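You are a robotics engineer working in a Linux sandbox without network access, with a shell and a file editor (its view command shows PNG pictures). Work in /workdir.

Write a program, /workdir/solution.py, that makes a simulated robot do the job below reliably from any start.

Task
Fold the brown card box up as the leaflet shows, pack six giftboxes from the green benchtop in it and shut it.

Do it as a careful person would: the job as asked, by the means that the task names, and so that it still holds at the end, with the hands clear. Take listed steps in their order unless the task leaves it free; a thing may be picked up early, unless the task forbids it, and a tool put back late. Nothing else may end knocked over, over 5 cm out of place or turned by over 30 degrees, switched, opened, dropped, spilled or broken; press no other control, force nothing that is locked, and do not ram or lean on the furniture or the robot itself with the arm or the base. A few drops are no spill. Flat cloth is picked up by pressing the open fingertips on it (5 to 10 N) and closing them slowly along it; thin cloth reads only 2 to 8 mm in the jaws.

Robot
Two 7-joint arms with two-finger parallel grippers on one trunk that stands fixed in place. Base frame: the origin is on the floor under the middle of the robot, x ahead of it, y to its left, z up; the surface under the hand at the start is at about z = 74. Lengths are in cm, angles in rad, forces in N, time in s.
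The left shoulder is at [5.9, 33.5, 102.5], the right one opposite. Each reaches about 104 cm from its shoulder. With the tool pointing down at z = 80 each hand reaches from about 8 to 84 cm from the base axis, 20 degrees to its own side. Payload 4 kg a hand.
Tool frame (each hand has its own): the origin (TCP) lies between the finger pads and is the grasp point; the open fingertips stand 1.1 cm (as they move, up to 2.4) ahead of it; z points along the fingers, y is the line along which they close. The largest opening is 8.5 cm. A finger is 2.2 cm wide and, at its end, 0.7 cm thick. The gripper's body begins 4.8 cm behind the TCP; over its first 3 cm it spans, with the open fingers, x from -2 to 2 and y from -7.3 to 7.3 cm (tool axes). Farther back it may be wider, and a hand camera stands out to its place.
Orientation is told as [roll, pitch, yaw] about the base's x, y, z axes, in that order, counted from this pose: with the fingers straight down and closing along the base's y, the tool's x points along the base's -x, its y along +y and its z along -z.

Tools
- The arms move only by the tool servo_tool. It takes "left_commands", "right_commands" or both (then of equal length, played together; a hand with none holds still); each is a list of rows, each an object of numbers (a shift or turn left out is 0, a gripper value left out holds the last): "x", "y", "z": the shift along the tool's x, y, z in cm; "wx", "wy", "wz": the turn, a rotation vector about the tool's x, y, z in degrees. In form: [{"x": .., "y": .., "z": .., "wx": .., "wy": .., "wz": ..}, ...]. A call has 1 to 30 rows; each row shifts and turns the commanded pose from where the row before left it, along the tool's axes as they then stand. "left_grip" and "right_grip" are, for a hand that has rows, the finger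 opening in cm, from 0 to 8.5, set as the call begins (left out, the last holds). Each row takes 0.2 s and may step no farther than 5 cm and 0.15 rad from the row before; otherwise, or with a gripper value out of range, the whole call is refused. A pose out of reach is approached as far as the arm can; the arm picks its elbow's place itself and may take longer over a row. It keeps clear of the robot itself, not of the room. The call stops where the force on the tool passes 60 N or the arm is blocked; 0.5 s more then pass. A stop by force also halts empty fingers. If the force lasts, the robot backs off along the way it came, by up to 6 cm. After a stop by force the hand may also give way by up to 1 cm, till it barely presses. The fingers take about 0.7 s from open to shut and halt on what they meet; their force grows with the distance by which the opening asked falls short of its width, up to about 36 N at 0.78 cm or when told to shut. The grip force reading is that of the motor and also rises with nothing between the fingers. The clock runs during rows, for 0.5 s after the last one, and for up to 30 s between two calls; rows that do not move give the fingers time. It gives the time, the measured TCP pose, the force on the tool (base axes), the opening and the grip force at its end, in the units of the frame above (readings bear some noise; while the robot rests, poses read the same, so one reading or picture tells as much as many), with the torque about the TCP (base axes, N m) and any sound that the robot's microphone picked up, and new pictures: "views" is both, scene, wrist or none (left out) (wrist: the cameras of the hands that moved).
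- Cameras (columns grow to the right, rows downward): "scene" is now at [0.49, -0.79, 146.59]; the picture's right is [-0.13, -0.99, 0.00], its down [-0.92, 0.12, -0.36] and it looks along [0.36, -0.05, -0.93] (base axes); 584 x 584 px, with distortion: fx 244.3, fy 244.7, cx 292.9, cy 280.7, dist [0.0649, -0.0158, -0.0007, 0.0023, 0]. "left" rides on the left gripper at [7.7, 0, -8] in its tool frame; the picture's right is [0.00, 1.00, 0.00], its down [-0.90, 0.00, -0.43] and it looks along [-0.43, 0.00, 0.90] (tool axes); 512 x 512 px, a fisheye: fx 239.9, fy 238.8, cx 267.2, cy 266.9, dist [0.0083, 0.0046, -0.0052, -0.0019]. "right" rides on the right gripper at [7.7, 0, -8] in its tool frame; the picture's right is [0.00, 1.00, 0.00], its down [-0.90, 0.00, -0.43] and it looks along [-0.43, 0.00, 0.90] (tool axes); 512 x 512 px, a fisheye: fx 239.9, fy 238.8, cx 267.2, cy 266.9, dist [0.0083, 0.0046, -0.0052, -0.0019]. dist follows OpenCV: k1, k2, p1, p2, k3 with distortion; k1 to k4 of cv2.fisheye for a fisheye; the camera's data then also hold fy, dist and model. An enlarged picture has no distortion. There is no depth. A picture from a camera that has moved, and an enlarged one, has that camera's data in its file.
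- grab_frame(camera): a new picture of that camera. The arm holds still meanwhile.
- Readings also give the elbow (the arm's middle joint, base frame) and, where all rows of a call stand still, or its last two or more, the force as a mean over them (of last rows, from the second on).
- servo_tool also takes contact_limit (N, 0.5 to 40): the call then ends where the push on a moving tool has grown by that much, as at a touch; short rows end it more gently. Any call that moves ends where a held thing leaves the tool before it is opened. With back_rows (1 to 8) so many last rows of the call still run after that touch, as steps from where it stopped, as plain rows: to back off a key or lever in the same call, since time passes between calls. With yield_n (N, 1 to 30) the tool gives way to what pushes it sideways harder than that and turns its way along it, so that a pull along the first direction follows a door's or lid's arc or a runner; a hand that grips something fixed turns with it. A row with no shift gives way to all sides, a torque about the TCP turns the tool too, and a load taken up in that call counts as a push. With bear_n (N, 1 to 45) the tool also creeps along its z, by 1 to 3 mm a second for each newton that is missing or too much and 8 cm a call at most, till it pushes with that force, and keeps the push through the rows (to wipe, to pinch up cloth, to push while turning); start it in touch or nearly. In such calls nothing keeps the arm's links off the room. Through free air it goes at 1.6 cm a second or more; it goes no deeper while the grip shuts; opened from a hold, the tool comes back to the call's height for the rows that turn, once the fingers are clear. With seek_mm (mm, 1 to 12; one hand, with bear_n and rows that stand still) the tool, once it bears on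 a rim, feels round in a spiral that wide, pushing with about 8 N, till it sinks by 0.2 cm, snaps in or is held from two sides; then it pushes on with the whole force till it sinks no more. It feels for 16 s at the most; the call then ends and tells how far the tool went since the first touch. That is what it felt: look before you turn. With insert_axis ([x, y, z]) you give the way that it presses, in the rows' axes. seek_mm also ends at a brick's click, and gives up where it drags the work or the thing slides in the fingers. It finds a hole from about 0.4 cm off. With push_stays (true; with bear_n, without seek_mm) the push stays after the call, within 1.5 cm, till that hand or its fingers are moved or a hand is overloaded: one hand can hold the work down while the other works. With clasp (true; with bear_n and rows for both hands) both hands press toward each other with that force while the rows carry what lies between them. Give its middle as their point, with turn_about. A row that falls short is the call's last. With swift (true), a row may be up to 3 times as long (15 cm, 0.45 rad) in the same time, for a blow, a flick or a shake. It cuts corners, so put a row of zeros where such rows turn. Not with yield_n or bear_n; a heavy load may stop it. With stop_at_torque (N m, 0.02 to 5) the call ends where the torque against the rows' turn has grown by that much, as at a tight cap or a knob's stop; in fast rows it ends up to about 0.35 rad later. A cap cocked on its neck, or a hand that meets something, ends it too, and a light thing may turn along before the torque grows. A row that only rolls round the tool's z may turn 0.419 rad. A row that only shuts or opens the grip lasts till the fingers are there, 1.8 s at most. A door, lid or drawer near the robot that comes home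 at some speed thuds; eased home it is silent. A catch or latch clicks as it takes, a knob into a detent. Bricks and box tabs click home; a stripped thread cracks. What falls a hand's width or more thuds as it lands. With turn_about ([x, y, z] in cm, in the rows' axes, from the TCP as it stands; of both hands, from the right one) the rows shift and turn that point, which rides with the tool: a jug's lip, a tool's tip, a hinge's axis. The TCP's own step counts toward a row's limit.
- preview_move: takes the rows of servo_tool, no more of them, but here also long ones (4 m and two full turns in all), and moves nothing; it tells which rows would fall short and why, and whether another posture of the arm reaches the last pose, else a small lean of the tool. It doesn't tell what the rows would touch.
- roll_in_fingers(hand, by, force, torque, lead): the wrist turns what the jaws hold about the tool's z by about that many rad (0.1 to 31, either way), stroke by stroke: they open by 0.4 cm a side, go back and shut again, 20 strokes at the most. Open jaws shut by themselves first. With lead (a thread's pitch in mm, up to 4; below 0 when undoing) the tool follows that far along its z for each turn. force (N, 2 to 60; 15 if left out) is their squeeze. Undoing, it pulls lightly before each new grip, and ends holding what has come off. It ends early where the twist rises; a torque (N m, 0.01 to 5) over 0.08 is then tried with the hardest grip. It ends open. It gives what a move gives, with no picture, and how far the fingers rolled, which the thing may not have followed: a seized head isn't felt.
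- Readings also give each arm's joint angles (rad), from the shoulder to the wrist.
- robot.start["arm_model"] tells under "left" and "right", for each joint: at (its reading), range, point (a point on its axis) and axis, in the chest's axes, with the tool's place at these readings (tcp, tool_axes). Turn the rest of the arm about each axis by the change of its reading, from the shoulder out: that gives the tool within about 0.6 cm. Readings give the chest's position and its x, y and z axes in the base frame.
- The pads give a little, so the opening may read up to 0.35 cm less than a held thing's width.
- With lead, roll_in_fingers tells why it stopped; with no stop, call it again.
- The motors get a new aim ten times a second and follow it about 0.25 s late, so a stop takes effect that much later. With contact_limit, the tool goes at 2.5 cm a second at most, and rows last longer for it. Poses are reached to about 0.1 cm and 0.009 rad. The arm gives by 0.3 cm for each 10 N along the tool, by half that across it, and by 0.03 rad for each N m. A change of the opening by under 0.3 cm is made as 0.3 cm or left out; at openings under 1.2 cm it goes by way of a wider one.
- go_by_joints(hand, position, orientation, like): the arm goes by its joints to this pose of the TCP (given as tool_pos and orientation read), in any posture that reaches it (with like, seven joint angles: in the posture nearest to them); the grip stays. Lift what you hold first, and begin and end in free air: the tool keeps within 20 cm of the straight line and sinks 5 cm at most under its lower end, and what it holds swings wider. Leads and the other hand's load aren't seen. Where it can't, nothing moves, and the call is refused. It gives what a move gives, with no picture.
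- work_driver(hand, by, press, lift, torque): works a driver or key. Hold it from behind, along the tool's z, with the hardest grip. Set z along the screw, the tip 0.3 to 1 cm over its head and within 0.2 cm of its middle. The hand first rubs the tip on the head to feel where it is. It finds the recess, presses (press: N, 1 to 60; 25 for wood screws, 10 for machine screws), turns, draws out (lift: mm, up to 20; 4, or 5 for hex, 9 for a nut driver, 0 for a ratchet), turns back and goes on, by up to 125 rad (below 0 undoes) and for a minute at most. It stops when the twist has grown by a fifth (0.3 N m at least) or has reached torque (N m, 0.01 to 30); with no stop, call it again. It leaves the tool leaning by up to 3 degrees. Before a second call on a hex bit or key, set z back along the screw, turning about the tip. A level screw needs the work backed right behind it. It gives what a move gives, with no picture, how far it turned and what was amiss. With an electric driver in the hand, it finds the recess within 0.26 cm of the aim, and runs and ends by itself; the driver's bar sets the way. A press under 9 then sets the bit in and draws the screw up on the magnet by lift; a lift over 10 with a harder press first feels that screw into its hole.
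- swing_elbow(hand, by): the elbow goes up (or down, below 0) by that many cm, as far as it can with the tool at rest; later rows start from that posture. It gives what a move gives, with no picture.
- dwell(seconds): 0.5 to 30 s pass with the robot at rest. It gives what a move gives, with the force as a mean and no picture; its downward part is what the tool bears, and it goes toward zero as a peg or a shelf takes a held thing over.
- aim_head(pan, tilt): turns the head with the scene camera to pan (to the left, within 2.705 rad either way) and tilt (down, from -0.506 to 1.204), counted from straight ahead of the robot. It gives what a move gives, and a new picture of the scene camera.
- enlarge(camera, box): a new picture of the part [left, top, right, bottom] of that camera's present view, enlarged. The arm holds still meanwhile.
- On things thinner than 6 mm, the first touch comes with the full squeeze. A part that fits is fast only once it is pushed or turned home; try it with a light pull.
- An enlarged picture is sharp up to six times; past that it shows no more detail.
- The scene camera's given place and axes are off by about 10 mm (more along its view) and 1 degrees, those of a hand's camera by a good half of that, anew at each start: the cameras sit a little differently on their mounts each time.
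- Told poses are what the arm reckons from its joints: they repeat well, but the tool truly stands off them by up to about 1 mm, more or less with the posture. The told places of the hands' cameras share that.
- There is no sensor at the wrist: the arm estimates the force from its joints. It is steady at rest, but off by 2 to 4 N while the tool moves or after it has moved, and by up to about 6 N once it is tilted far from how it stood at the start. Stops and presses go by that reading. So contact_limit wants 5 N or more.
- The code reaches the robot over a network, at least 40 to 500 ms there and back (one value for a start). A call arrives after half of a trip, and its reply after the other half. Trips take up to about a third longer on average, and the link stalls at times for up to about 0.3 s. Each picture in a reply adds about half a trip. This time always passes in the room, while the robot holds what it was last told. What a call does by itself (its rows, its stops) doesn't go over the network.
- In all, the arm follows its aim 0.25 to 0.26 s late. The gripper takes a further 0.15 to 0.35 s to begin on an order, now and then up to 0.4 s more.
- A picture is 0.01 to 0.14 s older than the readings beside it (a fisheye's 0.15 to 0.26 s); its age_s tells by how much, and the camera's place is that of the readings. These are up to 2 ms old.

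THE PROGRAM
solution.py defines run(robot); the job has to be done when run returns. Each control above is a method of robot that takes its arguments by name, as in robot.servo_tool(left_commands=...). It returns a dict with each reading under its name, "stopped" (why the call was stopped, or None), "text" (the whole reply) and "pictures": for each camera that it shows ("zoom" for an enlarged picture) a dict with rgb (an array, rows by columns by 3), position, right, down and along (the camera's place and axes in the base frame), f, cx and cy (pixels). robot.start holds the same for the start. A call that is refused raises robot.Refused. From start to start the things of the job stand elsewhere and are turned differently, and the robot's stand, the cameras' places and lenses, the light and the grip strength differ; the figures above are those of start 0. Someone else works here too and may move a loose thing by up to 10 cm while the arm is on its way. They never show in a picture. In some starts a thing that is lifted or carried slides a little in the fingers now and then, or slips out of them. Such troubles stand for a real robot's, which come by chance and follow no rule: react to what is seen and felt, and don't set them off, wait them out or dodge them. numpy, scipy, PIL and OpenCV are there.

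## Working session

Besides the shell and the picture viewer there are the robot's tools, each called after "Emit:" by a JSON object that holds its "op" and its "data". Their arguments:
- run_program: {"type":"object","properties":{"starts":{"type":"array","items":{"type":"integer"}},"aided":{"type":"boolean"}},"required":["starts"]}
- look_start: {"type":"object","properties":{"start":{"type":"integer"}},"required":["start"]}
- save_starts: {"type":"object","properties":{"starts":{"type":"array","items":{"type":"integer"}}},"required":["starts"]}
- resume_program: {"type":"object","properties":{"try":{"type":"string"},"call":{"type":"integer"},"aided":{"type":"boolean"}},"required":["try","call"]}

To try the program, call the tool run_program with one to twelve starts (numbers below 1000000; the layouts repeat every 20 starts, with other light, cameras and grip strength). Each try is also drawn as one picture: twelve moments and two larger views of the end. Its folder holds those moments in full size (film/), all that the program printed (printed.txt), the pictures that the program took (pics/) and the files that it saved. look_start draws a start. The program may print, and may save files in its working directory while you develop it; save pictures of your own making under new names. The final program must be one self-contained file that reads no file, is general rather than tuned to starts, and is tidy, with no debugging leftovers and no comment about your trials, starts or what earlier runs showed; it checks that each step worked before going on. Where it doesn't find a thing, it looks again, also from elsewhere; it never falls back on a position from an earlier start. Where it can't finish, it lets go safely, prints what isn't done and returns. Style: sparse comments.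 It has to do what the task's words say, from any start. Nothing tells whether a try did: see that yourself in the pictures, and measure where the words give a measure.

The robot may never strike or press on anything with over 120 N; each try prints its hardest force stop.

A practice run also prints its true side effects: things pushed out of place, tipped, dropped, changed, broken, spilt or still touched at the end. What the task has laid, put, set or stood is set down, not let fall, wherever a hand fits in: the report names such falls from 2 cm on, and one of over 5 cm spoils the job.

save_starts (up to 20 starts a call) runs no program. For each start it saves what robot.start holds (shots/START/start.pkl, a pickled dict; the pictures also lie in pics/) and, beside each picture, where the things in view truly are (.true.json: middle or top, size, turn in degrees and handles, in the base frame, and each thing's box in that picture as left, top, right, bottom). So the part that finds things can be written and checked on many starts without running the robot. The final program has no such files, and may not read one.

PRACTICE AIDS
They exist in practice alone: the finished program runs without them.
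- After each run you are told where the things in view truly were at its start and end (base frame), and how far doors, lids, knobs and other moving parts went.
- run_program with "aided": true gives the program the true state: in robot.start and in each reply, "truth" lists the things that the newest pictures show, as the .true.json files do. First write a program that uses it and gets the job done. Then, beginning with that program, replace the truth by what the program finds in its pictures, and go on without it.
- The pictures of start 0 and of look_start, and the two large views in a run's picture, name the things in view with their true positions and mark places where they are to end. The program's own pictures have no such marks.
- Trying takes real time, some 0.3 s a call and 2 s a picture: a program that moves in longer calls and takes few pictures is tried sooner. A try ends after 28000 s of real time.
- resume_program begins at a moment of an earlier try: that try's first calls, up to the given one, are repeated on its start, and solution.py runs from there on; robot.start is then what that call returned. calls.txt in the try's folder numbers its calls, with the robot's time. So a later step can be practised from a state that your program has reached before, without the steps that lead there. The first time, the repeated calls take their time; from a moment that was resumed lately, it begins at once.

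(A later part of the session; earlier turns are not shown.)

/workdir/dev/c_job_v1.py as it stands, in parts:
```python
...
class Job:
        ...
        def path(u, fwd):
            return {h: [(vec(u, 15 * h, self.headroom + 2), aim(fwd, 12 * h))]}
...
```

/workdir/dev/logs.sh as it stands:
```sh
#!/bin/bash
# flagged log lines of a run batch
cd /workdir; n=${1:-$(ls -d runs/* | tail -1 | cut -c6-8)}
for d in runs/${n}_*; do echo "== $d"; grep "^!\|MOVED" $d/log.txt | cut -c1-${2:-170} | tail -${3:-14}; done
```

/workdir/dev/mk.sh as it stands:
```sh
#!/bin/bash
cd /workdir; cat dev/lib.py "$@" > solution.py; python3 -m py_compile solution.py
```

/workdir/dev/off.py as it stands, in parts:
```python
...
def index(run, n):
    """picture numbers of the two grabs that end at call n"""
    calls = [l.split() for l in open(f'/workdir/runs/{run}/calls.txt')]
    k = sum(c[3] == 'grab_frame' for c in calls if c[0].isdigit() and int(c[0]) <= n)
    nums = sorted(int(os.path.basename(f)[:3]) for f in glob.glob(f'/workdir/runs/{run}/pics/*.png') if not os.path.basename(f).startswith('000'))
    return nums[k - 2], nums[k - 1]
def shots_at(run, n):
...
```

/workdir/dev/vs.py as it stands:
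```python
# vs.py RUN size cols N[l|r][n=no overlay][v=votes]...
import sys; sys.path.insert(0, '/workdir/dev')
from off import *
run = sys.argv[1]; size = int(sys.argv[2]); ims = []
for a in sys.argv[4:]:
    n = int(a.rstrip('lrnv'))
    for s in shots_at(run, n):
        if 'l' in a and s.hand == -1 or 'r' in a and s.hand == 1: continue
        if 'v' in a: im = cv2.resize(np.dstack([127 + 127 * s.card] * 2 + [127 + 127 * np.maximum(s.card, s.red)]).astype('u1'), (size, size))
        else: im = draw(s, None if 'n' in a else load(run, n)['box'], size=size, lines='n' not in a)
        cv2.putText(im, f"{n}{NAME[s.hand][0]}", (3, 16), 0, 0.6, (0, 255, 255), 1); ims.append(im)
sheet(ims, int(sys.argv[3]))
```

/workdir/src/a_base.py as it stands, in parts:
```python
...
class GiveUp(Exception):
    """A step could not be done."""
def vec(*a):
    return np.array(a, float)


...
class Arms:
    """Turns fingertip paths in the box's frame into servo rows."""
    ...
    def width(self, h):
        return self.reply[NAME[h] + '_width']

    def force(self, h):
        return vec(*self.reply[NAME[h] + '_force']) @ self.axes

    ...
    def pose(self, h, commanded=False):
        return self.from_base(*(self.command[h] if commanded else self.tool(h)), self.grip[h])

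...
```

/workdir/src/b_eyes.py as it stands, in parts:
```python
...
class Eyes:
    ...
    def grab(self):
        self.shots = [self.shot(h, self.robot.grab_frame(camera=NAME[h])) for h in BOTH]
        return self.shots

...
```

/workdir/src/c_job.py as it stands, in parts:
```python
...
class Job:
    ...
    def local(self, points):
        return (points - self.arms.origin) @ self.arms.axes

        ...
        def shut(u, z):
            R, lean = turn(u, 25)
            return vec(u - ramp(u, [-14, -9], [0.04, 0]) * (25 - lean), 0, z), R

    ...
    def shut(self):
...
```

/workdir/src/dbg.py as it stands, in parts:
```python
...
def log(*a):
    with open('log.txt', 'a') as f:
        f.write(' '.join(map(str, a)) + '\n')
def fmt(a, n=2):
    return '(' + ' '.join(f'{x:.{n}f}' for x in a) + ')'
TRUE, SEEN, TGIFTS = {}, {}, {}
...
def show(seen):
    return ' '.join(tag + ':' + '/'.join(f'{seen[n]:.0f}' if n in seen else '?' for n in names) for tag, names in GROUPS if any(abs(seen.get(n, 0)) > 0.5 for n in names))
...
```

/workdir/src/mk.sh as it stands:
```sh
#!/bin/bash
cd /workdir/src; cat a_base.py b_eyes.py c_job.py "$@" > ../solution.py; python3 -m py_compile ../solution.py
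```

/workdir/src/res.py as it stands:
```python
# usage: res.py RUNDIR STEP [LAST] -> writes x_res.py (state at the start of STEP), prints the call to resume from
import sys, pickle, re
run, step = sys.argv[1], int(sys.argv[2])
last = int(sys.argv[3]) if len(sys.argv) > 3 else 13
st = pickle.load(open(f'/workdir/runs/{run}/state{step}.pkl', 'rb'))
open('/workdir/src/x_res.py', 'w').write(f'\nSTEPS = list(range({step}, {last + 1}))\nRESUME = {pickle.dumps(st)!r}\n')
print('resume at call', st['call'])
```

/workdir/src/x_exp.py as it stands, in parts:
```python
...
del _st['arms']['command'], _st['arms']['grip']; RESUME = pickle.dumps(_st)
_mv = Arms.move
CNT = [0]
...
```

```bash
cd /workdir; cut -c1-200 runs/048_start3/log.txt
```

```text
-- step 6 at call 111
 [118] glance sh0.99 err(0.1 -0.2)-0.1   
   [145] lock_front:845 heard: click, click
 [149] look sh0.99 err(0.1 -0.2)+0.3 front wall=88 | S:89/88 EF:90/90 EB:88/81 
-- step 7 at call 149
   raise_back (45.0 -17.7 1.0) room 3.8
 [152] glance sh0.98 err(0.2 -0.1)+0.2   
 [162] look sh0.97 MOVED(0.5 -0.2)+1 err(-0.1 -0.3)+0.2 tilt=41(41) | T:41 S:91/90 EF:90/90 EB:87/89 
-- step 8 at call 162
![169] glance sh0.98 err(0.1 -0.3)+0.4   
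 [181] look sh0.97 err(-0.0 -0.2)+0.2 left lid wing=97(95) | T:41 S:91/90 EF:90/90 EB:87/89 W:95/0 
-- step 9 at call 181
 [188] glance sh0.97 err(-0.0 -0.2)+0.1   
 [200] look sh0.97 err(-0.0 -0.2)+0.1 right lid wing=98(95) | T:41 S:91/90 EF:90/90 EB:87/89 W:95/95 
-- step 10 at call 200
   lower_tray (18.5 -1.0) room 4.3
 [203] glance sh0.98 err(0.1 -0.1)-0.0   
 [211] look sh0.99 err(0.1 -0.2)+0.2 tilt=-1(0) back wall=39 | S:90/90 EB:87/89 W:95/95 
-- step 11 at call 211
   fold_flap (-1.0 18.0) room 3.9
 [215] glance sh0.99 err(0.1 -0.2)+0.2   
 [224] look sh0.99 err(-0.0 -0.2)+0.0 back wall=36 lid flap=46(47) | S:90/90 EB:87/89 B:?/0/47 W:95/95 
-- step 12 at call 224
   gift (-2 -18 79) room 0.5 turn -11 pitch 0 slot (3.1, -5.9)
 [227] glance sh0.98 err(-0.1 -0.2)+0.1   
 [234] carry sh0.97 err(-0.0 -0.2)+0.1   
   held (0.1 -0.1 -0.1) p3 0.86/0.66 true (-0.4 0.1 0.2) t0
 [240] look sh0.99 err(-0.0 -0.2)+0.1   
   gift (10 -24 5) room 0.5 turn 5 pitch 0 slot (-2.4, -5.9)
 [243] glance sh0.98 err(-0.1 -0.2)+0.1   
 [250] carry sh0.98 err(0.1 -0.2)-0.0   
   held (0.1 -0.1 -0.0) p2 0.85/0.47 true (-0.3 0.0 0.2) t0
 [256] look sh0.99 err(-0.0 -0.2)+0.1   
   gift (-5 22 30) room 0.5 turn 30 pitch 0 slot (3.1, 5.9)
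 [259] glance sh0.99 err(0.0 -0.2)-0.0   
 [266] carry sh0.99 err(-0.0 -0.2)+0.1   
   held (0.2 -0.1 -0.1) p3 0.84/0.69 true (0.2 -0.0 0.1) t0
 [272] look sh0.98 err(-0.1 -0.2)+0.0   
   gift (15 18 3) room 0.5 turn 3 pitch 12 slot (-2.4, 5.9)
 [275] glance sh0.98 err(-0.1 -0.2)-0.0   
 [275] gifts seen 5 known 5 true 6
 [282] carry sh0.98 err(-0.1 -0.2)+0.0   
   held (0.1 -0.1 -0.1) p3 0.87/0.59 true (-0.0 0.0 -0.0) t0
 [288] look sh0.98 err(-0.0 -0.2)+0.0   
   gift (-16 21 3) room 0.5 turn 3 pitch 0 slot (3.1, 0)
 [291] glance sh0.98 err(0.1 -0.2)+0.1   
!  [293] pack_one:965 stopped in row 8 (left hand): the force on the tool changed by as much as was asked; the commanded pose now lies on the row's line, as far along as the tool got
!RETREAT ['pack:1017', 'pack_one:965'] stopped in row 8 (left hand): the force on the tool changed 
 [297] look sh0.99 err(-0.0 -0.2)+0.0   
   gift (-16 16 2) room 0.5 turn 2 pitch 0 slot (3.1, 0)
 [300] glance sh0.98 err(0.0 -0.2)+0.1   
 [307] carry sh0.97 err(0.0 -0.2)+0.2   
   held (0.2 -0.1 -0.1) p3 0.82/0.66 true (0.2 -0.0 0.1) t0
 [313] look sh0.98 err(-0.1 -0.2)+0.0   
   gift (13 -17 11) room 0.3 turn 11 pitch 0 slot (-2.4, 0)
 [316] glance sh0.99 err(-0.1 -0.2)+0.0   
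 [323] carry sh0.94 err(0.1 -0.2)-0.1   
   held (0.1 -0.1 -0.1) p3 0.84/0.50 true (-0.2 0.0 0.1) t0
 [329] look sh0.98 err(-0.0 -0.2)+0.0   
 [332] look sh0.99 err(-0.0 -0.2)+0.1 back wall=36 | S:90/90 EB:87/89 B:?/0/47 W:95/95 
-- step 13 at call 332
   shut (-1.0 20.0) room 4.7
 [335] glance sh0.98 err(-0.0 -0.2)-0.0   
![360] look sh0.89 MOVED(-2.0 -1.0)-5 err(-0.3 -0.2)+0.8 back wall=37 lid=76(51) | S:90/90 EB:88/89 B:?/51/39 W:95/95 
   shut (-1.0 20.0) room 8.9
 [363] glance sh0.95 err(0.0 -0.2)+0.8   
![388] look sh0.90 MOVED(-2.4 -1.7)-4 err(-0.3 -0.2)+0.8 back wall=49 lid=61(50) | S:90/90 EB:88/90 B:?/50/37 W:94/95 
   shut (-1.0 20.0) room 12.9
 [391] glance sh0.96 err(-0.0 -0.2)+0.9   
 [416] look sh0.97 err(0.1 -0.2)+0.5 back wall=85 lid=82(82) | S:91/91 EF:?/90 EB:89/89 B:?/82/? W:93/91 
 [416] gifts seen 0 known 0 true 6
!DONE 416 calls 752s S:91/91 EF:90/90 EB:89/89 F:89/95/84 B:85/82/86 W:93/91
```

View /workdir/runs/048_start3/film.png

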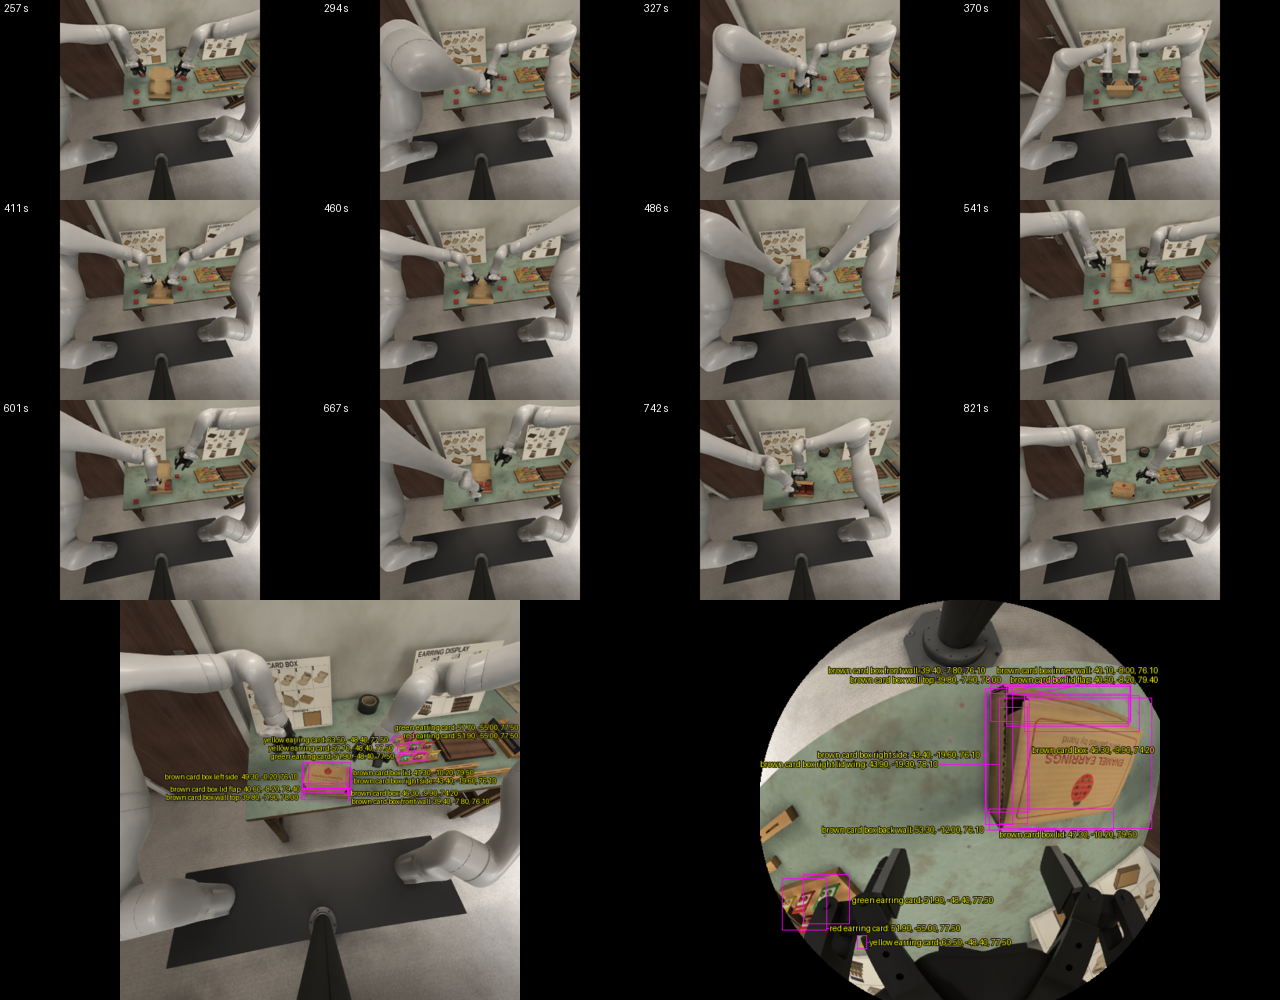

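```bash
cd /workdir
grep -n "shut:" runs/048_start3/moves.txt | cut -c1-130; python3 dev/vs.py 048_start3 420 3 335l 360l 388l 335r 360r 416r
```

```text
151:[333] shut:1049 l (-7.66 1.45 7.02) d(-0.0 0.0 -0.0) F(-1 -2 0) w0.00 
152:[336] shut:1051 l (-7.72 1.41 4.85) d(0.0 0.1 -0.0) F(-1 -1 2) w0.00 
153:[337] shut:1052 l (-7.65 1.41 3.99) d(-0.2 0.1 -0.9) F(-3 2 17) w0.00 
154:[338] shut:1055 r (24.01 -1.05 8.09) d(-0.1 0.1 -0.0) F(2 -3 -0) w0.00 
155:[340] shut:1056 r (-1.73 -0.99 9.68) d(-0.1 -0.0 -0.1) F(4 -1 1) w0.00 
156:[341] shut:1060 l (-7.90 2.81 10.95) d(-0.0 0.1 -0.0) F(-2 -1 -1) w0.00 
157:[342] shut:1062 l (-7.73 2.85 8.84) d(-0.0 0.1 -0.1) F(-2 -2 2) w0.00 
158:[343] shut:1064 r (10.57 -1.09 14.05) d(-0.1 0.1 -0.1) F(2 -1 -0) w0.00 
159:[344] shut:1065 r (8.72 2.94 3.01) d(-0.1 0.1 -0.0) F(0 -1 0) w8.47 
160:[345] shut:1071 l (-7.74 2.83 7.60) d(0.0 0.1 -0.0) F(-2 -2 2) w0.00 
161:[346] shut:1071 l (-7.33 2.86 6.86) d(0.2 0.2 -0.1) F(-5 -2 2) w0.00 
162:[347] shut:1071 l (-6.97 2.86 6.15) d(0.2 0.2 -0.0) F(-7 -3 3) w0.00 
163:[348] shut:1071 l (-6.71 2.88 5.90) d(0.3 0.3 -0.0) F(-8 -4 3) w0.00 
164:[349] shut:1071 l (-6.44 2.90 5.75) d(0.3 0.3 -0.1) F(-8 -4 2) w0.00 
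165:[350] shut:1071 l (-6.39 2.88 5.64) d(0.3 0.3 -0.1) F(-8 -4 2) w0.00 
166:[351] shut:1071 l (-6.39 2.99 4.87) d(0.3 0.2 -0.1) F(-7 -3 1) w0.00 
167:[352] shut:1071 l (-6.47 3.00 4.42) d(0.1 0.2 -0.1) F(-5 -2 3) w0.00 
168:[353] shut:1074 l (-8.44 2.93 4.87) d(-0.0 0.1 -0.1) F(-1 -0 1) w0.00 
169:[354] shut:1075 l (-4.00 1.87 7.12) d(-0.0 0.1 -0.1) F(-2 1 1) w0.00 
170:[355] shut:1076 l (-4.06 1.84 4.51) d(0.1 0.2 -0.2) F(-3 1 2) w0.00 
171:[356] shut:1077 l (-4.09 1.91 9.16) d(0.1 0.1 -0.2) F(-4 -0 -1) w0.00 
172:[357] shut:1078 r (11.09 2.95 11.06) d(-0.1 0.1 -0.1) F(1 -1 -1) w8.47 
174:[361] shut:1049 l (-7.76 1.38 7.15) d(0.1 0.1 -0.1) F(-2 1 2) w0.00 
175:[364] shut:1051 l (-7.81 1.41 4.96) d(0.1 0.1 -0.2) F(-2 -1 0) w0.00 
176:[365] shut:1052 l (-7.77 1.36 3.97) d(-0.1 0.1 -0.9) F(-4 2 14) w0.00 
177:[366] shut:1055 r (8.74 -0.97 12.87) d(-0.1 -0.0 -0.1) F(3 -1 -1) w0.00 
178:[368] shut:1056 r (-0.82 -1.03 9.51) d(-0.1 0.0 -0.1) F(3 0 1) w0.00 
179:[369] shut:1060 l (-7.95 2.86 9.31) d(0.0 0.1 -0.1) F(-3 -0 0) w0.00 
180:[370] shut:1062 l (-6.80 2.85 7.91) d(-0.0 0.1 -0.2) F(-1 -0 2) w0.00 
181:[371] shut:1064 r (10.61 -1.04 13.99) d(-0.1 0.0 0.0) F(1 -1 -2) w0.00 
182:[372] shut:1065 r (8.67 2.91 3.07) d(-0.1 0.1 -0.1) F(4 1 2) w8.52 
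183:[373] shut:1071 l (-7.71 2.86 7.66) d(0.0 0.1 -0.1) F(-0 -1 0) w0.00 
184:[374] shut:1071 l (-7.25 2.87 6.88) d(0.0 0.1 -0.1) F(-2 -0 -0) w0.00 
185:[375] shut:1071 l (-6.97 2.94 6.15) d(-0.0 0.1 -0.1) F(-2 -1 0) w0.00 
186:[376] shut:1071 l (-6.88 2.95 5.91) d(-0.0 0.1 -0.1) F(-2 -1 -0) w0.00 
187:[377] shut:1071 l (-6.64 2.89 5.70) d(-0.0 0.1 -0.1) F(-1 -1 -0) w0.00 
188:[378] shut:1071 l (-6.64 2.88 5.61) d(-0.0 0.1 -0.2) F(-1 -1 -0) w0.00 
189:[379] shut:1071 l (-6.72 2.97 4.88) d(-0.0 0.1 -0.1) F(-2 -2 1) w0.00 
190:[380] shut:1071 l (-6.80 2.91 4.34) d(-0.0 0.1 -0.1) F(-1 -2 1) w0.00 
191:[381] shut:1074 l (-8.83 2.76 4.79) d(0.0 0.1 -0.2) F(-1 -2 -0) w0.00 
192:[382] shut:1075 l (-4.02 1.82 7.21) d(0.0 0.2 -0.2) F(-4 1 2) w0.00 
193:[383] shut:1076 l (-4.09 1.83 4.62) d(0.1 0.2 -0.3) F(-3 -1 2) w0.00 
194:[384] shut:1077 l (-4.06 1.85 9.22) d(0.1 0.2 -0.2) F(-3 -0 -1) w0.00 
195:[385] shut:1078 r (11.10 2.95 11.12) d(-0.1 0.0 -0.1) F(2 -0 -1) w8.52 
197:[389] shut:1049 l (-7.72 1.38 7.27) d(0.0 0.1 -0.3) F(-2 -1 1) w0.00 
198:[392] shut:1051 l (-7.75 1.37 5.02) d(0.0 0.1 -0.2) F(-0 -1 2) w0.00 
199:[393] shut:1052 l (-7.72 1.35 3.98) d(-0.2 0.1 -0.9) F(-2 2 13) w0.00 
200:[394] shut:1055 r (8.63 -1.06 13.71) d(-0.1 0.1 -0.1) F(2 -1 0) w0.00 
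201:[396] shut:1056 r (-1.80 -1.07 9.67) d(-0.0 0.1 -0.1) F(4 -0 1) w0.00 
202:[397] shut:1060 l (-7.89 2.78 9.39) d(-0.0 0.1 -0.2) F(-3 -1 1) w0.00 
203:[398] shut:1062 l (-6.85 2.81 7.97) d(0.0 0.1 -0.2) F(-3 -2 2) w0.00 
204:[399] shut:1064 r (10.58 -1.08 14.07) d(-0.1 0.1 -0.1) F(2 0 -0) w0.00 
205:[400] shut:1065 r (8.86 2.93 3.07) d(-0.3 0.1 -0.1) F(5 -0 -0) w8.52 
206:[401] shut:1071 l (-7.64 2.75 7.81) d(-0.1 0.2 -0.3) F(-2 -2 1) w0.00 
207:[402] shut:1071 l (-7.40 2.87 6.86) d(0.1 0.2 -0.3) F(-6 -2 2) w0.00 
208:[403] shut:1071 l (-7.09 2.89 6.20) d(0.2 0.3 -0.3) F(-7 -1 3) w0.00 
209:[404] shut:1071 l (-6.73 2.87 5.81) d(0.3 0.3 -0.2) F(-8 -3 3) w0.00 
210:[405] shut:1071 l (-6.51 2.89 5.77) d(0.3 0.3 -0.3) F(-8 -3 3) w0.00 
211:[406] shut:1071 l (-6.41 2.88 5.52) d(0.4 0.4 -0.2) F(-8 -2 3) w0.00 
212:[407] shut:1071 l (-6.39 2.97 4.90) d(0.3 0.3 -0.2) F(-6 -2 3) w0.00 
213:[408] shut:1071 l (-6.49 3.00 4.47) d(0.2 0.3 -0.3) F(-6 -2 4) w0.00 
214:[409] shut:1074 l (-8.49 2.73 5.04) d(-0.0 0.3 -0.3) F(-1 -1 1) w0.00 
215:[410] shut:1075 l (-3.94 1.72 7.37) d(-0.1 0.3 -0.4) F(-1 -0 4) w0.00 
216:[411] shut:1076 l (-3.98 1.72 7.11) d(-0.0 0.3 -2.8) F(-13 10 49) w0.00 
217:[412] shut:1077 l (-4.01 1.78 9.26) d(0.0 0.2 -0.3) F(-1 -1 -0) w0.00 
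218:[413] shut:1078 r (11.09 2.94 11.12) d(-0.1 0.1 -0.1) F(1 -0 -1) w8.52 Traceback (most recent call last):
  File "/workdir/dev/vs.py", line 7, in <module>
    for s in shots_at(run, n):
             ~~~~~~~~^^^^^^^^
  File "/workdir/dev/off.py", line 16, in shots_at
    a, b = index(run, n) if n else (0, 0)
           ~~~~~^^^^^^^^
  File "/workdir/dev/off.py", line 14, in index
    return nums[k - 2], nums[k - 1]
           ~~~~^^^^^^^
IndexError: list index out of range
```

View /workdir/pics/sheet.png

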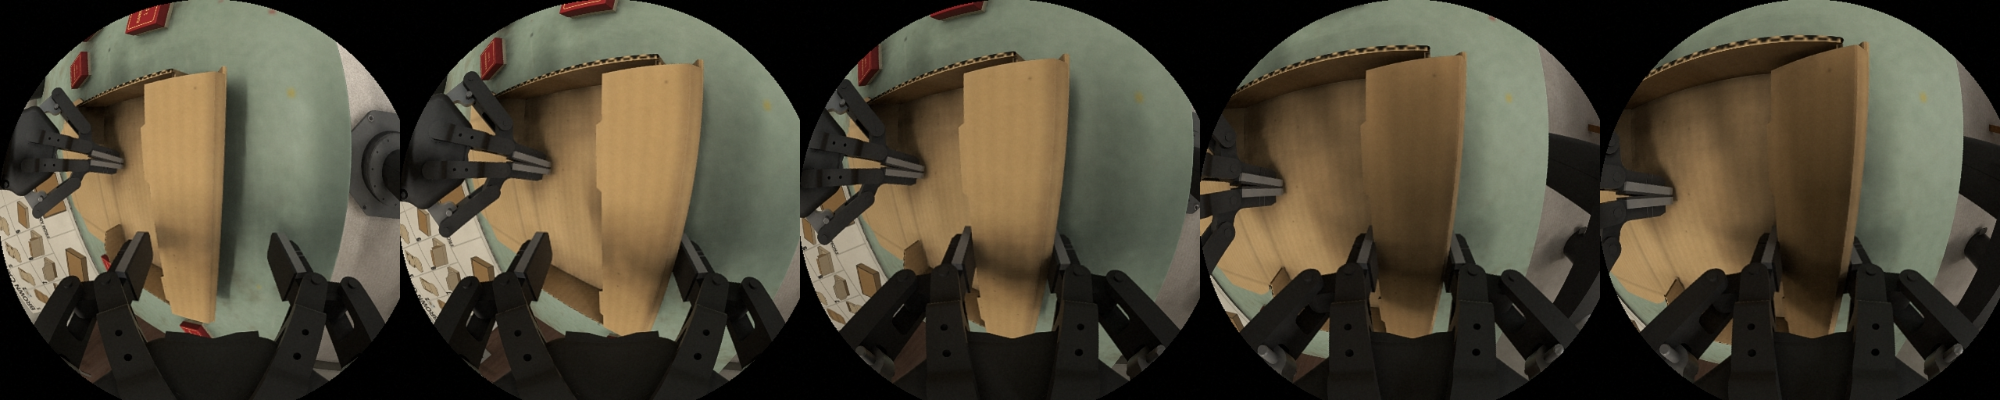

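```bash
cd /workdir; ls runs/048_start3/pics | head -8; ls runs/048_start3/pics/*.png | wc -l; sed -n '1,2p;110,120p' runs/048_start3/calls.txt | cut -c1-120; grep -c grab_frame runs/048_start3/calls.txt; ls runs/048_start3/film; grep -n "shut" runs/040_start0/moves.txt | cut -c1-130; cat runs/040_start0/log.txt | tail -12 | cut -c1-200
```

```text
142_right.json
142_right.png
148_left.json
148_left.png
149_right.json
149_right.png
184_left.json
184_left.png
79
1 3.9 s servo_tool
2 4.0 s grab_frame
110 256.8 s grab_frame
111 257.0 s grab_frame
112 259.8 s servo_tool
113 262.4 s servo_tool
114 264.2 s servo_tool
115 265.8 s servo_tool
116 267.0 s servo_tool
117 267.1 s grab_frame
118 267.3 s grab_frame
119 271.1 s servo_tool
120 272.5 s servo_tool
106
00_257s.png
01_294s.png
02_327s.png
03_370s.png
04_411s.png
05_460s.png
06_486s.png
07_541s.png
08_601s.png
09_667s.png
10_742s.png
11_821s.png
145:[314] shut:595 r (-7.93 -1.53 4.60) d(0.2 0.0 0.2) F(1 1 2) w0.00 
146:[315] shut:596 r (-7.78 -1.56 3.87) d(-0.1 0.1 -0.8) F(-1 -5 24) w0.00 
147:[316] shut:598 l (22.45 1.04 9.70) d(0.1 -0.0 0.0) F(1 -1 0) w0.00 
148:[318] shut:599 l (-1.93 1.15 9.53) d(0.1 -0.2 0.0) F(3 -1 1) w0.00 
149:[319] shut:602 r (-7.98 -2.96 10.61) d(0.0 0.0 0.2) F(-0 -1 0) w0.00 
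150:[320] shut:604 r (-7.75 -2.98 8.51) d(0.1 0.1 0.1) F(0 1 3) w0.00 
151:[321] shut:606 l (10.35 1.06 13.99) d(0.2 -0.1 0.0) F(0 -1 -1) w0.00 
152:[322] shut:607 l (8.55 -2.87 2.91) d(0.1 -0.1 0.1) F(2 -0 0) w8.52 
153:[323] shut:613 r (-7.80 -3.01 7.40) d(0.1 0.1 0.2) F(-0 0 3) w0.00 
154:[324] shut:613 r (-7.38 -2.98 6.88) d(0.1 0.2 0.1) F(-3 -0 4) w0.00 
155:[325] shut:613 r (-7.24 -2.93 6.14) d(0.2 0.2 0.2) F(-4 1 3) w0.00 
156:[326] shut:613 r (-6.95 -2.92 5.85) d(0.3 0.2 0.2) F(-5 0 3) w0.00 
157:[327] shut:613 r (-6.76 -2.88 5.74) d(0.4 0.1 0.2) F(-6 -0 3) w0.00 
158:[328] shut:613 r (-6.55 -2.90 5.62) d(0.4 0.1 0.1) F(-6 1 3) w0.00 
159:[329] shut:613 r (-6.60 -2.93 4.92) d(0.4 0.1 0.1) F(-5 1 4) w0.00 
160:[330] shut:613 r (-6.68 -2.93 4.30) d(0.3 0.1 0.2) F(-4 2 3) w0.00 
161:[331] shut:616 r (-8.73 -2.98 4.50) d(0.1 0.0 0.1) F(2 -1 1) w0.00 
162:[332] shut:617 r (-4.07 -2.11 6.87) d(0.1 0.1 0.1) F(1 -0 1) w0.00 
163:[333] shut:618 r (-4.10 -2.12 4.30) d(0.1 0.1 0.0) F(0 -0 3) w0.00 
164:[334] shut:619 r (-4.07 -2.03 8.91) d(0.1 0.0 0.1) F(0 -1 -1) w0.00 
165:[335] shut:620 l (10.88 -2.90 11.02) d(0.1 -0.1 -0.0) F(-0 1 -1) w8.52 
-- step 12 at call 214
[217] look   S:90/90 EB:88/88 B:?/-0/49 W:94/93 
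[233] look   S:90/90 EF:90/? EB:88/88 W:94/93 
[249] look   S:90/90 EB:88/88 B:?/-0/49 W:94/93 
   plan_grasp (1.0 -24.0 -12.0) room 8.0
[265] look   S:90/90 EB:88/88 B:?/-0/49 W:94/93 
   plan_grasp (-1.0 -5.0 -12.0) room 8.8
[281] look   S:90/90 EB:88/88 B:?/-0/49 W:94/93 
[297] look   S:90/90 EB:88/88 B:?/-0/49 W:94/93 
-- step 13 at call 310
[313] look   S:90/90 EB:88/88 B:?/-0/49 W:94/93 
[339] look   S:90/90 EF:90/? EB:89/89 B:?/94/? W:93/92 
```

```bash
cd /workdir; ls runs/048_start3/pics/*.png | xargs -n1 basename | tr '\n' ' '; echo; grep grab_frame runs/048_start3/calls.txt | cut -d' ' -f1 | tr '\n' ' '; echo;  ls runs/042_start3/pics/*.png | xargs -n1 basename | tr '\n' ' '; cat runs/048_start3/pics/142_right.json | tr -d ' \n' | cut -c1-600
```

```text
142_right.png 148_left.png 149_right.png 184_left.png 185_right.png 187_left.png 188_right.png 198_left.png 199_right.png 205_left.png 206_right.png 219_left.png 220_right.png 227_left.png 228_right.png 240_left.png 241_right.png 243_left.png 244_right.png 252_left.png 253_right.png 256_left.png 257_right.png 266_left.png 267_right.png 269_left.png 270_right.png 276_left.png 277_right.png 282_left.png 283_right.png 286_left.png 287_right.png 293_left.png 294_right.png 299_left.png 300_right.png 302_left.png 303_right.png 310_left.png 311_right.png 316_left.png 317_right.png 319_left.png 320_right.png 326_left.png 327_right.png 333_left.png 334_right.png 336_left.png 337_right.png 342_left.png 343_right.png 345_left.png 346_right.png 352_left.png 353_right.png 359_left.png 360_right.png 362_left.png 363_right.png 369_left.png 370_right.png 375_left.png 376_right.png 378_left.png 379_right.png 381_left.png 382_right.png 408_left.png 409_right.png 411_left.png 412_right.png 437_left.png 438_right.png 440_left.png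 441_right.png 466_left.png 467_right.png 
2 3 5 6 8 9 23 24 30 31 42 43 49 50 61 62 68 69 79 80 86 87 97 98 100 101 110 111 117 118 148 149 151 152 161 162 168 169 180 181 187 188 199 200 202 203 210 211 214 215 223 224 226 227 233 234 239 240 242 243 249 250 255 256 258 259 265 266 271 272 274 275 281 282 287 288 290 291 296 297 299 300 306 307 312 313 315 316 322 323 328 329 331 332 334 335 359 360 362 363 387 388 390 391 415 416 
000_left.png 000_right.png 000_scene.png 002_left.png 003_right.png 006_left.png 007_right.png 009_left.png 010_right.png 028_left.png 029_right.png 036_left.png 037_right.png 054_left.png 055_right.png 062_left.png 063_right.png 078_left.png 079_right.png 087_left.png 088_right.png 102_left.png 103_right.png 110_left.png 111_right.png 124_left.png 125_right.png 127_left.png 128_right.png 139_left.png 140_right.png 147_left.png 148_right.png 179_left.png 180_right.png 187_left.png 188_right.png 233_left.png 234_right.png 240_left.png 241_right.png 285_left.png 286_right.png 292_left.png 293_right.png 334_left.png 335_right.png 336_scene.png {"position":[44.4,-23.75,96.05],"right":[0.1755,0.9637,0.2012],"down":[0.8737,-0.2467,0.4193],"along":[0.4537,0.1022,-0.8852],"f":239.9,"cx":267.2,"cy":266.9,"fy":238.8,"dist":[0.0083,0.0046,-0.0052,-0.0019],"model":"fisheye","age_s":0.19}
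```

```bash
cd /workdir; python3 - <<'E'
s=open('dev/off.py').read()
s=s.replace("""    k = sum(c[3] == 'grab_frame' for c in calls if c[0].isdigit() and int(c[0]) <= n)
    nums = sorted(int(os.path.basename(f)[:3]) for f in glob.glob(f'/workdir/runs/{run}/pics/*.png') if not os.path.basename(f).startswith('000'))
    return nums[k - 2], nums[k - 1]""","""    k = sum(c[3] == 'grab_frame' for c in calls if c[0].isdigit() and int(c[0]) > n)
    nums = sorted(int(os.path.basename(f).split('_')[0]) for f in glob.glob(f'/workdir/runs/{run}/pics/*.png') if not os.path.basename(f).startswith('000'))
    return nums[-k - 2], nums[-k - 1]""")
open('dev/off.py','w').write(s)
E
python3 dev/vs.py 048_start3 440 3 332l 360l 388l 332r 360r 416r
```

```text
(no output)
```

View /workdir/pics/sheet.png

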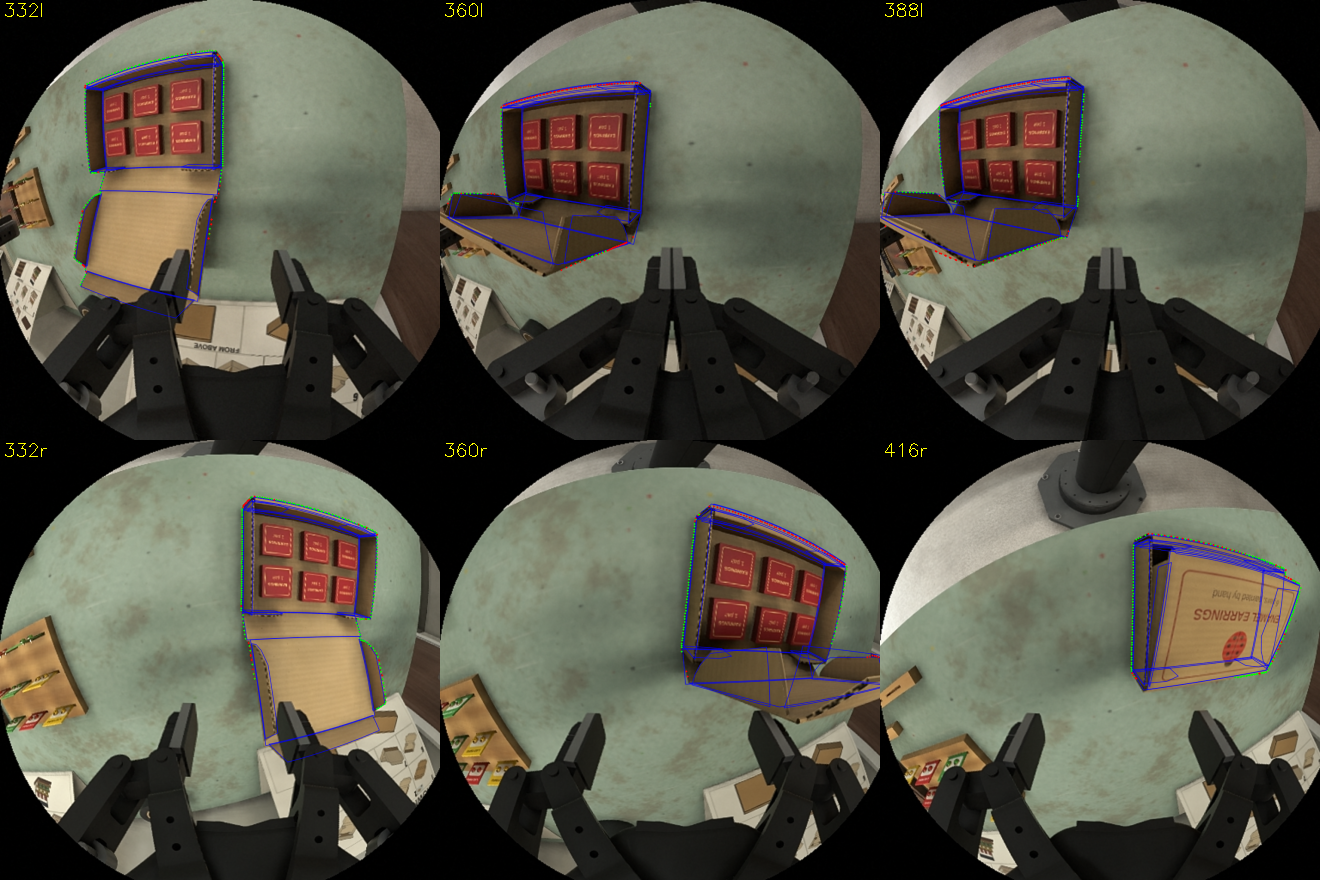

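```bash
cd /workdir; cp src/x_exp.py src/x_curl.py; python3 - <<'E'
s=open('/workdir/src/x_curl.py').read()
open('/workdir/src/x_curl.py','w').write(s[:s.index('_mv = Arms.move')])
E
cat > src/x_peek.py <<'E'

_mv = Arms.move
CNT = [0]
def x_move(s, h, path, grip=None, step=4.0, **o):
    who = sys._getframe(1).f_code.co_name
    _mv(s, h, path, grip, step, **o)
    if who == PEEK[0]:
        CNT[0] += 1
        if CNT[0] >= PEEK[1]:
            JOB.eyes.grab()
            d = JOB.local(vec(SEEN.get('x', 0), SEEN.get('y', 0), 0))
            for t in s.robot.last.get('truth', []): pass
            log(f'!{CNT[0]} [{s.robot.n}] {fmt(s.pose(h)[0], 2)} w{s.width(h):.1f} F{fmt(s.force(h), 0)} box{fmt(d[:2], 2)}{SEEN.get("yaw", 0) - JOB.box["yaw"]:+.1f}', show({k: v for k, v in SEEN.items() if k in PEEK[3]}), *[f'{k[:6]}{fmt(JOB.local(vec(*c))[::2])}' for k, c in MID.items() if k in PEEK[4]])
        if CNT[0] == PEEK[2]: raise GiveUp('x')
MID = {}
_rt = read_truth
def read_truth(r):
    _rt(r)
    for t in r.get('truth', []):
        if 'now' in t: MID[t['name'][15:]] = t['centre']
Arms.move = x_move
E
echo "PEEK = 'shut', 5, 22, ('tilt', 'back wall', 'lid', 'lid flap', 'left lid wing', 'right lid wing'), ('lid flap', 'lid')" > src/x_exp.py
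python3 src/res.py 048_start3 13; src/mk.sh dbg.py x_res.py x_peek.py x_exp.py
```

```text
resume at call 332
```

Emit:
{"op": "resume_program", "data": {"try": "048_start3", "call": 332, "aided": true}}

```text
start 3: the program ran to its end; ended at 720 s after 62 calls; force stops 0; side effects: none; picture: runs/049_start3/film.png
truly, at the start (base frame, cm): brown card box middle [51.9, -7.4, 74.1], turned -101.0 degrees; giftbox middle [49.1, 14.9, 74.8], turned -68.0 degrees; brown card box inside top [52.1, -7.4, 74.3], turned -101.0 degrees; giftbox middle [68.2, 7.6, 74.8], turned -95.0 degrees; giftbox middle [38.8, 15.4, 74.8], turned -97.0 degrees; giftbox middle [61.5, -26.5, 74.8], turned -87.0 degrees; giftbox middle [46.7, -25.7, 74.8], turned -110.0 degrees; giftbox middle [57.7, -32.7, 74.8], turned -94.0 degrees; brown card box left side middle [54.1, 4.5, 74.1], turned to 0.0 degrees (shut 90.0, open 0.0); brown card box left front ear middle [45.0, 6.2, 74.1], turned to 0.0 degrees (shut 90.0, open 0.0); brown card box left back ear middle [63.0, 2.9, 74.1], turned to 0.0 degrees (shut 90.0, open 0.0); brown card box front wall middle [42.9, -5.7, 74.1], turned to -0.0 degrees (shut 90.0, open 0.0); brown card box wall top middle [40.7, -5.3, 74.1], turned to -0.0 degrees (shut 90.0, open 0.0); brown card box back wall middle [60.9, -9.0, 74.1], turned to -0.0 degrees (shut 90.0, open 0.0); brown card box left lid wing middle [71.6, 0.3, 74.1], turned to 0.0 degrees (shut 90.0, open 0.0); brown card box inner wall middle [38.5, -4.9, 74.1], turned to 0.0 degrees (shut 90.0, open 0.0)
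truly, at the end (base frame, cm): brown card box middle [49.9, -7.9, 74.1], turned -98.0 degrees; giftbox middle [51.8, -14.2, 75.1], turned -97.0 degrees; brown card box inside top [50.0, -7.9, 74.3], turned -98.0 degrees; giftbox middle [46.4, -13.5, 75.1], turned -98.0 degrees; giftbox middle [53.7, -2.6, 75.1], turned -97.0 degrees; giftbox middle [48.1, -1.8, 75.1], turned -97.0 degrees; giftbox middle [52.9, -8.4, 75.1], turned -97.0 degrees; giftbox middle [47.3, -7.7, 75.1], turned -97.0 degrees; brown card box lid middle [58.4, -9.1, 83.8], turned to 46.8 degrees (shut 90.0, open 0.0); brown card box lid flap middle [56.4, -8.8, 91.5], turned to 34.8 degrees (shut 90.0, open 0.0); brown card box wall top middle [43.1, -6.9, 78.1], turned to 84.7 degrees (shut 90.0, open 0.0); brown card box left lid wing middle [58.2, 0.6, 83.8], turned to 94.9 degrees (shut 90.0, open 0.0); brown card box inner wall middle [43.4, -7.0, 76.2], turned to 94.2 degrees (shut 90.0, open 0.0); brown card box front wall middle [42.7, -6.9, 76.1], turned to 89.2 degrees (shut 90.0, open 0.0); brown card box left front ear middle [44.1, 0.7, 76.1], turned to 89.5 degrees (shut 90.0, open 0.0); brown card box back wall middle [58.2, -9.0, 75.7], turned to 51.6 degrees (shut 90.0, open 0.0)
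truly, parts that move: brown card box left side turns from 90 (shut) to 0 (open) degrees: 0 at the start, 0 to 91 on the way, 90.1 at the end; brown card box left front ear turns from 90 (shut) to 0 (open) degrees: 0 at the start, 0 to 90.1 on the way, 89.5 at the end; brown card box left back ear turns from 90 (shut) to 0 (open) degrees: 0 at the start, 0 to 89.9 on the way, 88 at the end; brown card box front wall turns from 90 (shut) to 0 (open) degrees: -0 at the start, -0 to 90.7 on the way, 89.2 at the end; brown card box wall top turns from 90 (shut) to 0 (open) degrees: -0 at the start, -0 to 98.4 on the way, 84.7 at the end; brown card box back wall turns from 90 (shut) to 0 (open) degrees: -0 at the start, -0.1 to 90.6 on the way, 51.6 at the end; brown card box left lid wing turns from 90 (shut) to 0 (open) degrees: 0 at the start, 0 to 159.7 on the way, 94.9 at the end; brown card box inner wall turns from 90 (shut) to 0 (open) degrees: 0 at the start, 0 to 108.4 on the way, 94.2 at the end
```

```bash
cd /workdir; dev/logs.sh 049 200 30
```

```text
== runs/049_start3
!5 [342] (-1.76 -1.05 9.61) w0.0 F(4 -2 0) box(0.05 0.23)-0.0 B:?/62/47 W:?/95 lid fl(-6.02 9.88) lid(1.26 7.28)
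!6 [345] (-7.86 2.84 10.93) w0.0 F(-2 -1 0) box(0.05 0.23)-0.0 B:?/61/47 W:?/95 lid fl(-6.02 9.88) lid(1.26 7.28)
!7 [348] (-7.74 2.82 8.82) w0.0 F(-1 -2 3) box(0.05 0.23)-0.0 B:?/65/51 W:95/95 lid fl(-6.32 8.98) lid(1.16 6.88)
!8 [351] (10.53 -0.99 14.00) w0.0 F(1 -1 -1) box(0.05 0.23)-0.0 B:?/65/51 W:95/? lid fl(-6.32 8.98) lid(1.16 6.88)
!9 [354] (8.71 2.88 3.05) w8.5 F(2 -1 -1) box(0.05 0.23)-0.0 B:91/65/51 lid fl(-6.32 8.98) lid(1.16 6.88)
!10 [357] (-7.69 2.86 7.66) w0.0 F(-4 -2 3) box(0.26 0.16)-0.0 B:90/69/57 lid fl(-6.32 7.88) lid(1.16 6.48)
!11 [360] (-7.34 2.84 6.83) w0.0 F(-6 -1 3) box(0.26 0.16)-0.0 B:90/71/73 lid fl(-6.01 7.18) lid(1.16 6.28)
!12 [363] (-7.04 2.86 6.16) w0.0 F(-7 -2 3) box(0.36 0.17)-0.0 B:89/74/84 lid fl(-5.71 6.58) lid(1.16 6.08)
!13 [366] (-6.73 2.88 5.90) w0.0 F(-8 -1 3) box(0.36 0.17)-1.0 B:89/75/94 lid fl(-5.51 6.38) lid(1.16 5.98)
!14 [369] (-6.42 2.87 5.68) w0.0 F(-9 -2 3) box(0.36 0.17)-1.0 B:89/76/103 lid fl(-5.20 6.18) lid(1.16 5.88)
!15 [372] (-6.34 2.91 5.58) w0.0 F(-9 -3 3) box(0.36 0.17)-1.0 B:88/76/106 lid fl(-5.21 6.08) lid(1.16 5.88)
!16 [375] (-6.39 2.91 4.90) w0.0 F(-6 -2 3) box(0.36 0.17)-1.0 B:89/79/107 lid fl(-5.31 5.38) lid(1.06 5.58)
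!17 [378] (-6.51 2.92 4.43) w0.0 F(-6 -2 4) box(0.36 0.17)-1.0 B:89/80/105 lid fl(-5.41 4.98) lid(1.06 5.28)
!18 [381] (-8.47 2.82 4.80) w0.0 F(0 1 1) box(-0.96 0.19)-0.0 B:74/58/61 lid fl(-2.97 13.68) lid(2.89 8.98)
!19 [384] (-3.96 1.89 7.08) w0.0 F(-3 -1 2) box(-1.04 0.07)-0.0 B:69/62/91 lid fl(-2.36 12.88) lid(3.20 8.88)
!20 [387] (-4.05 1.92 4.48) w0.0 F(-3 1 2) box(-1.06 0.17)-0.0 B:69/62/83 lid fl(-2.57 13.08) lid(3.09 8.88)
!21 [390] (-4.03 1.87 9.09) w0.0 F(-4 0 -2) box(-1.25 0.15)-0.0 B:69/60/14 W:95/? lid fl(-2.37 15.08) lid(2.99 9.08)
!22 [393] (11.09 2.95 11.11) w8.5 F(2 -1 -1) box(-1.25 0.15)-0.0 B:52/47/35 W:95/? lid fl(5.31 17.58) lid(7.33 9.88)
!CRASH ['ensure:1105', 'shut:1078', 'x_move:1262'] GiveUp('x')
```

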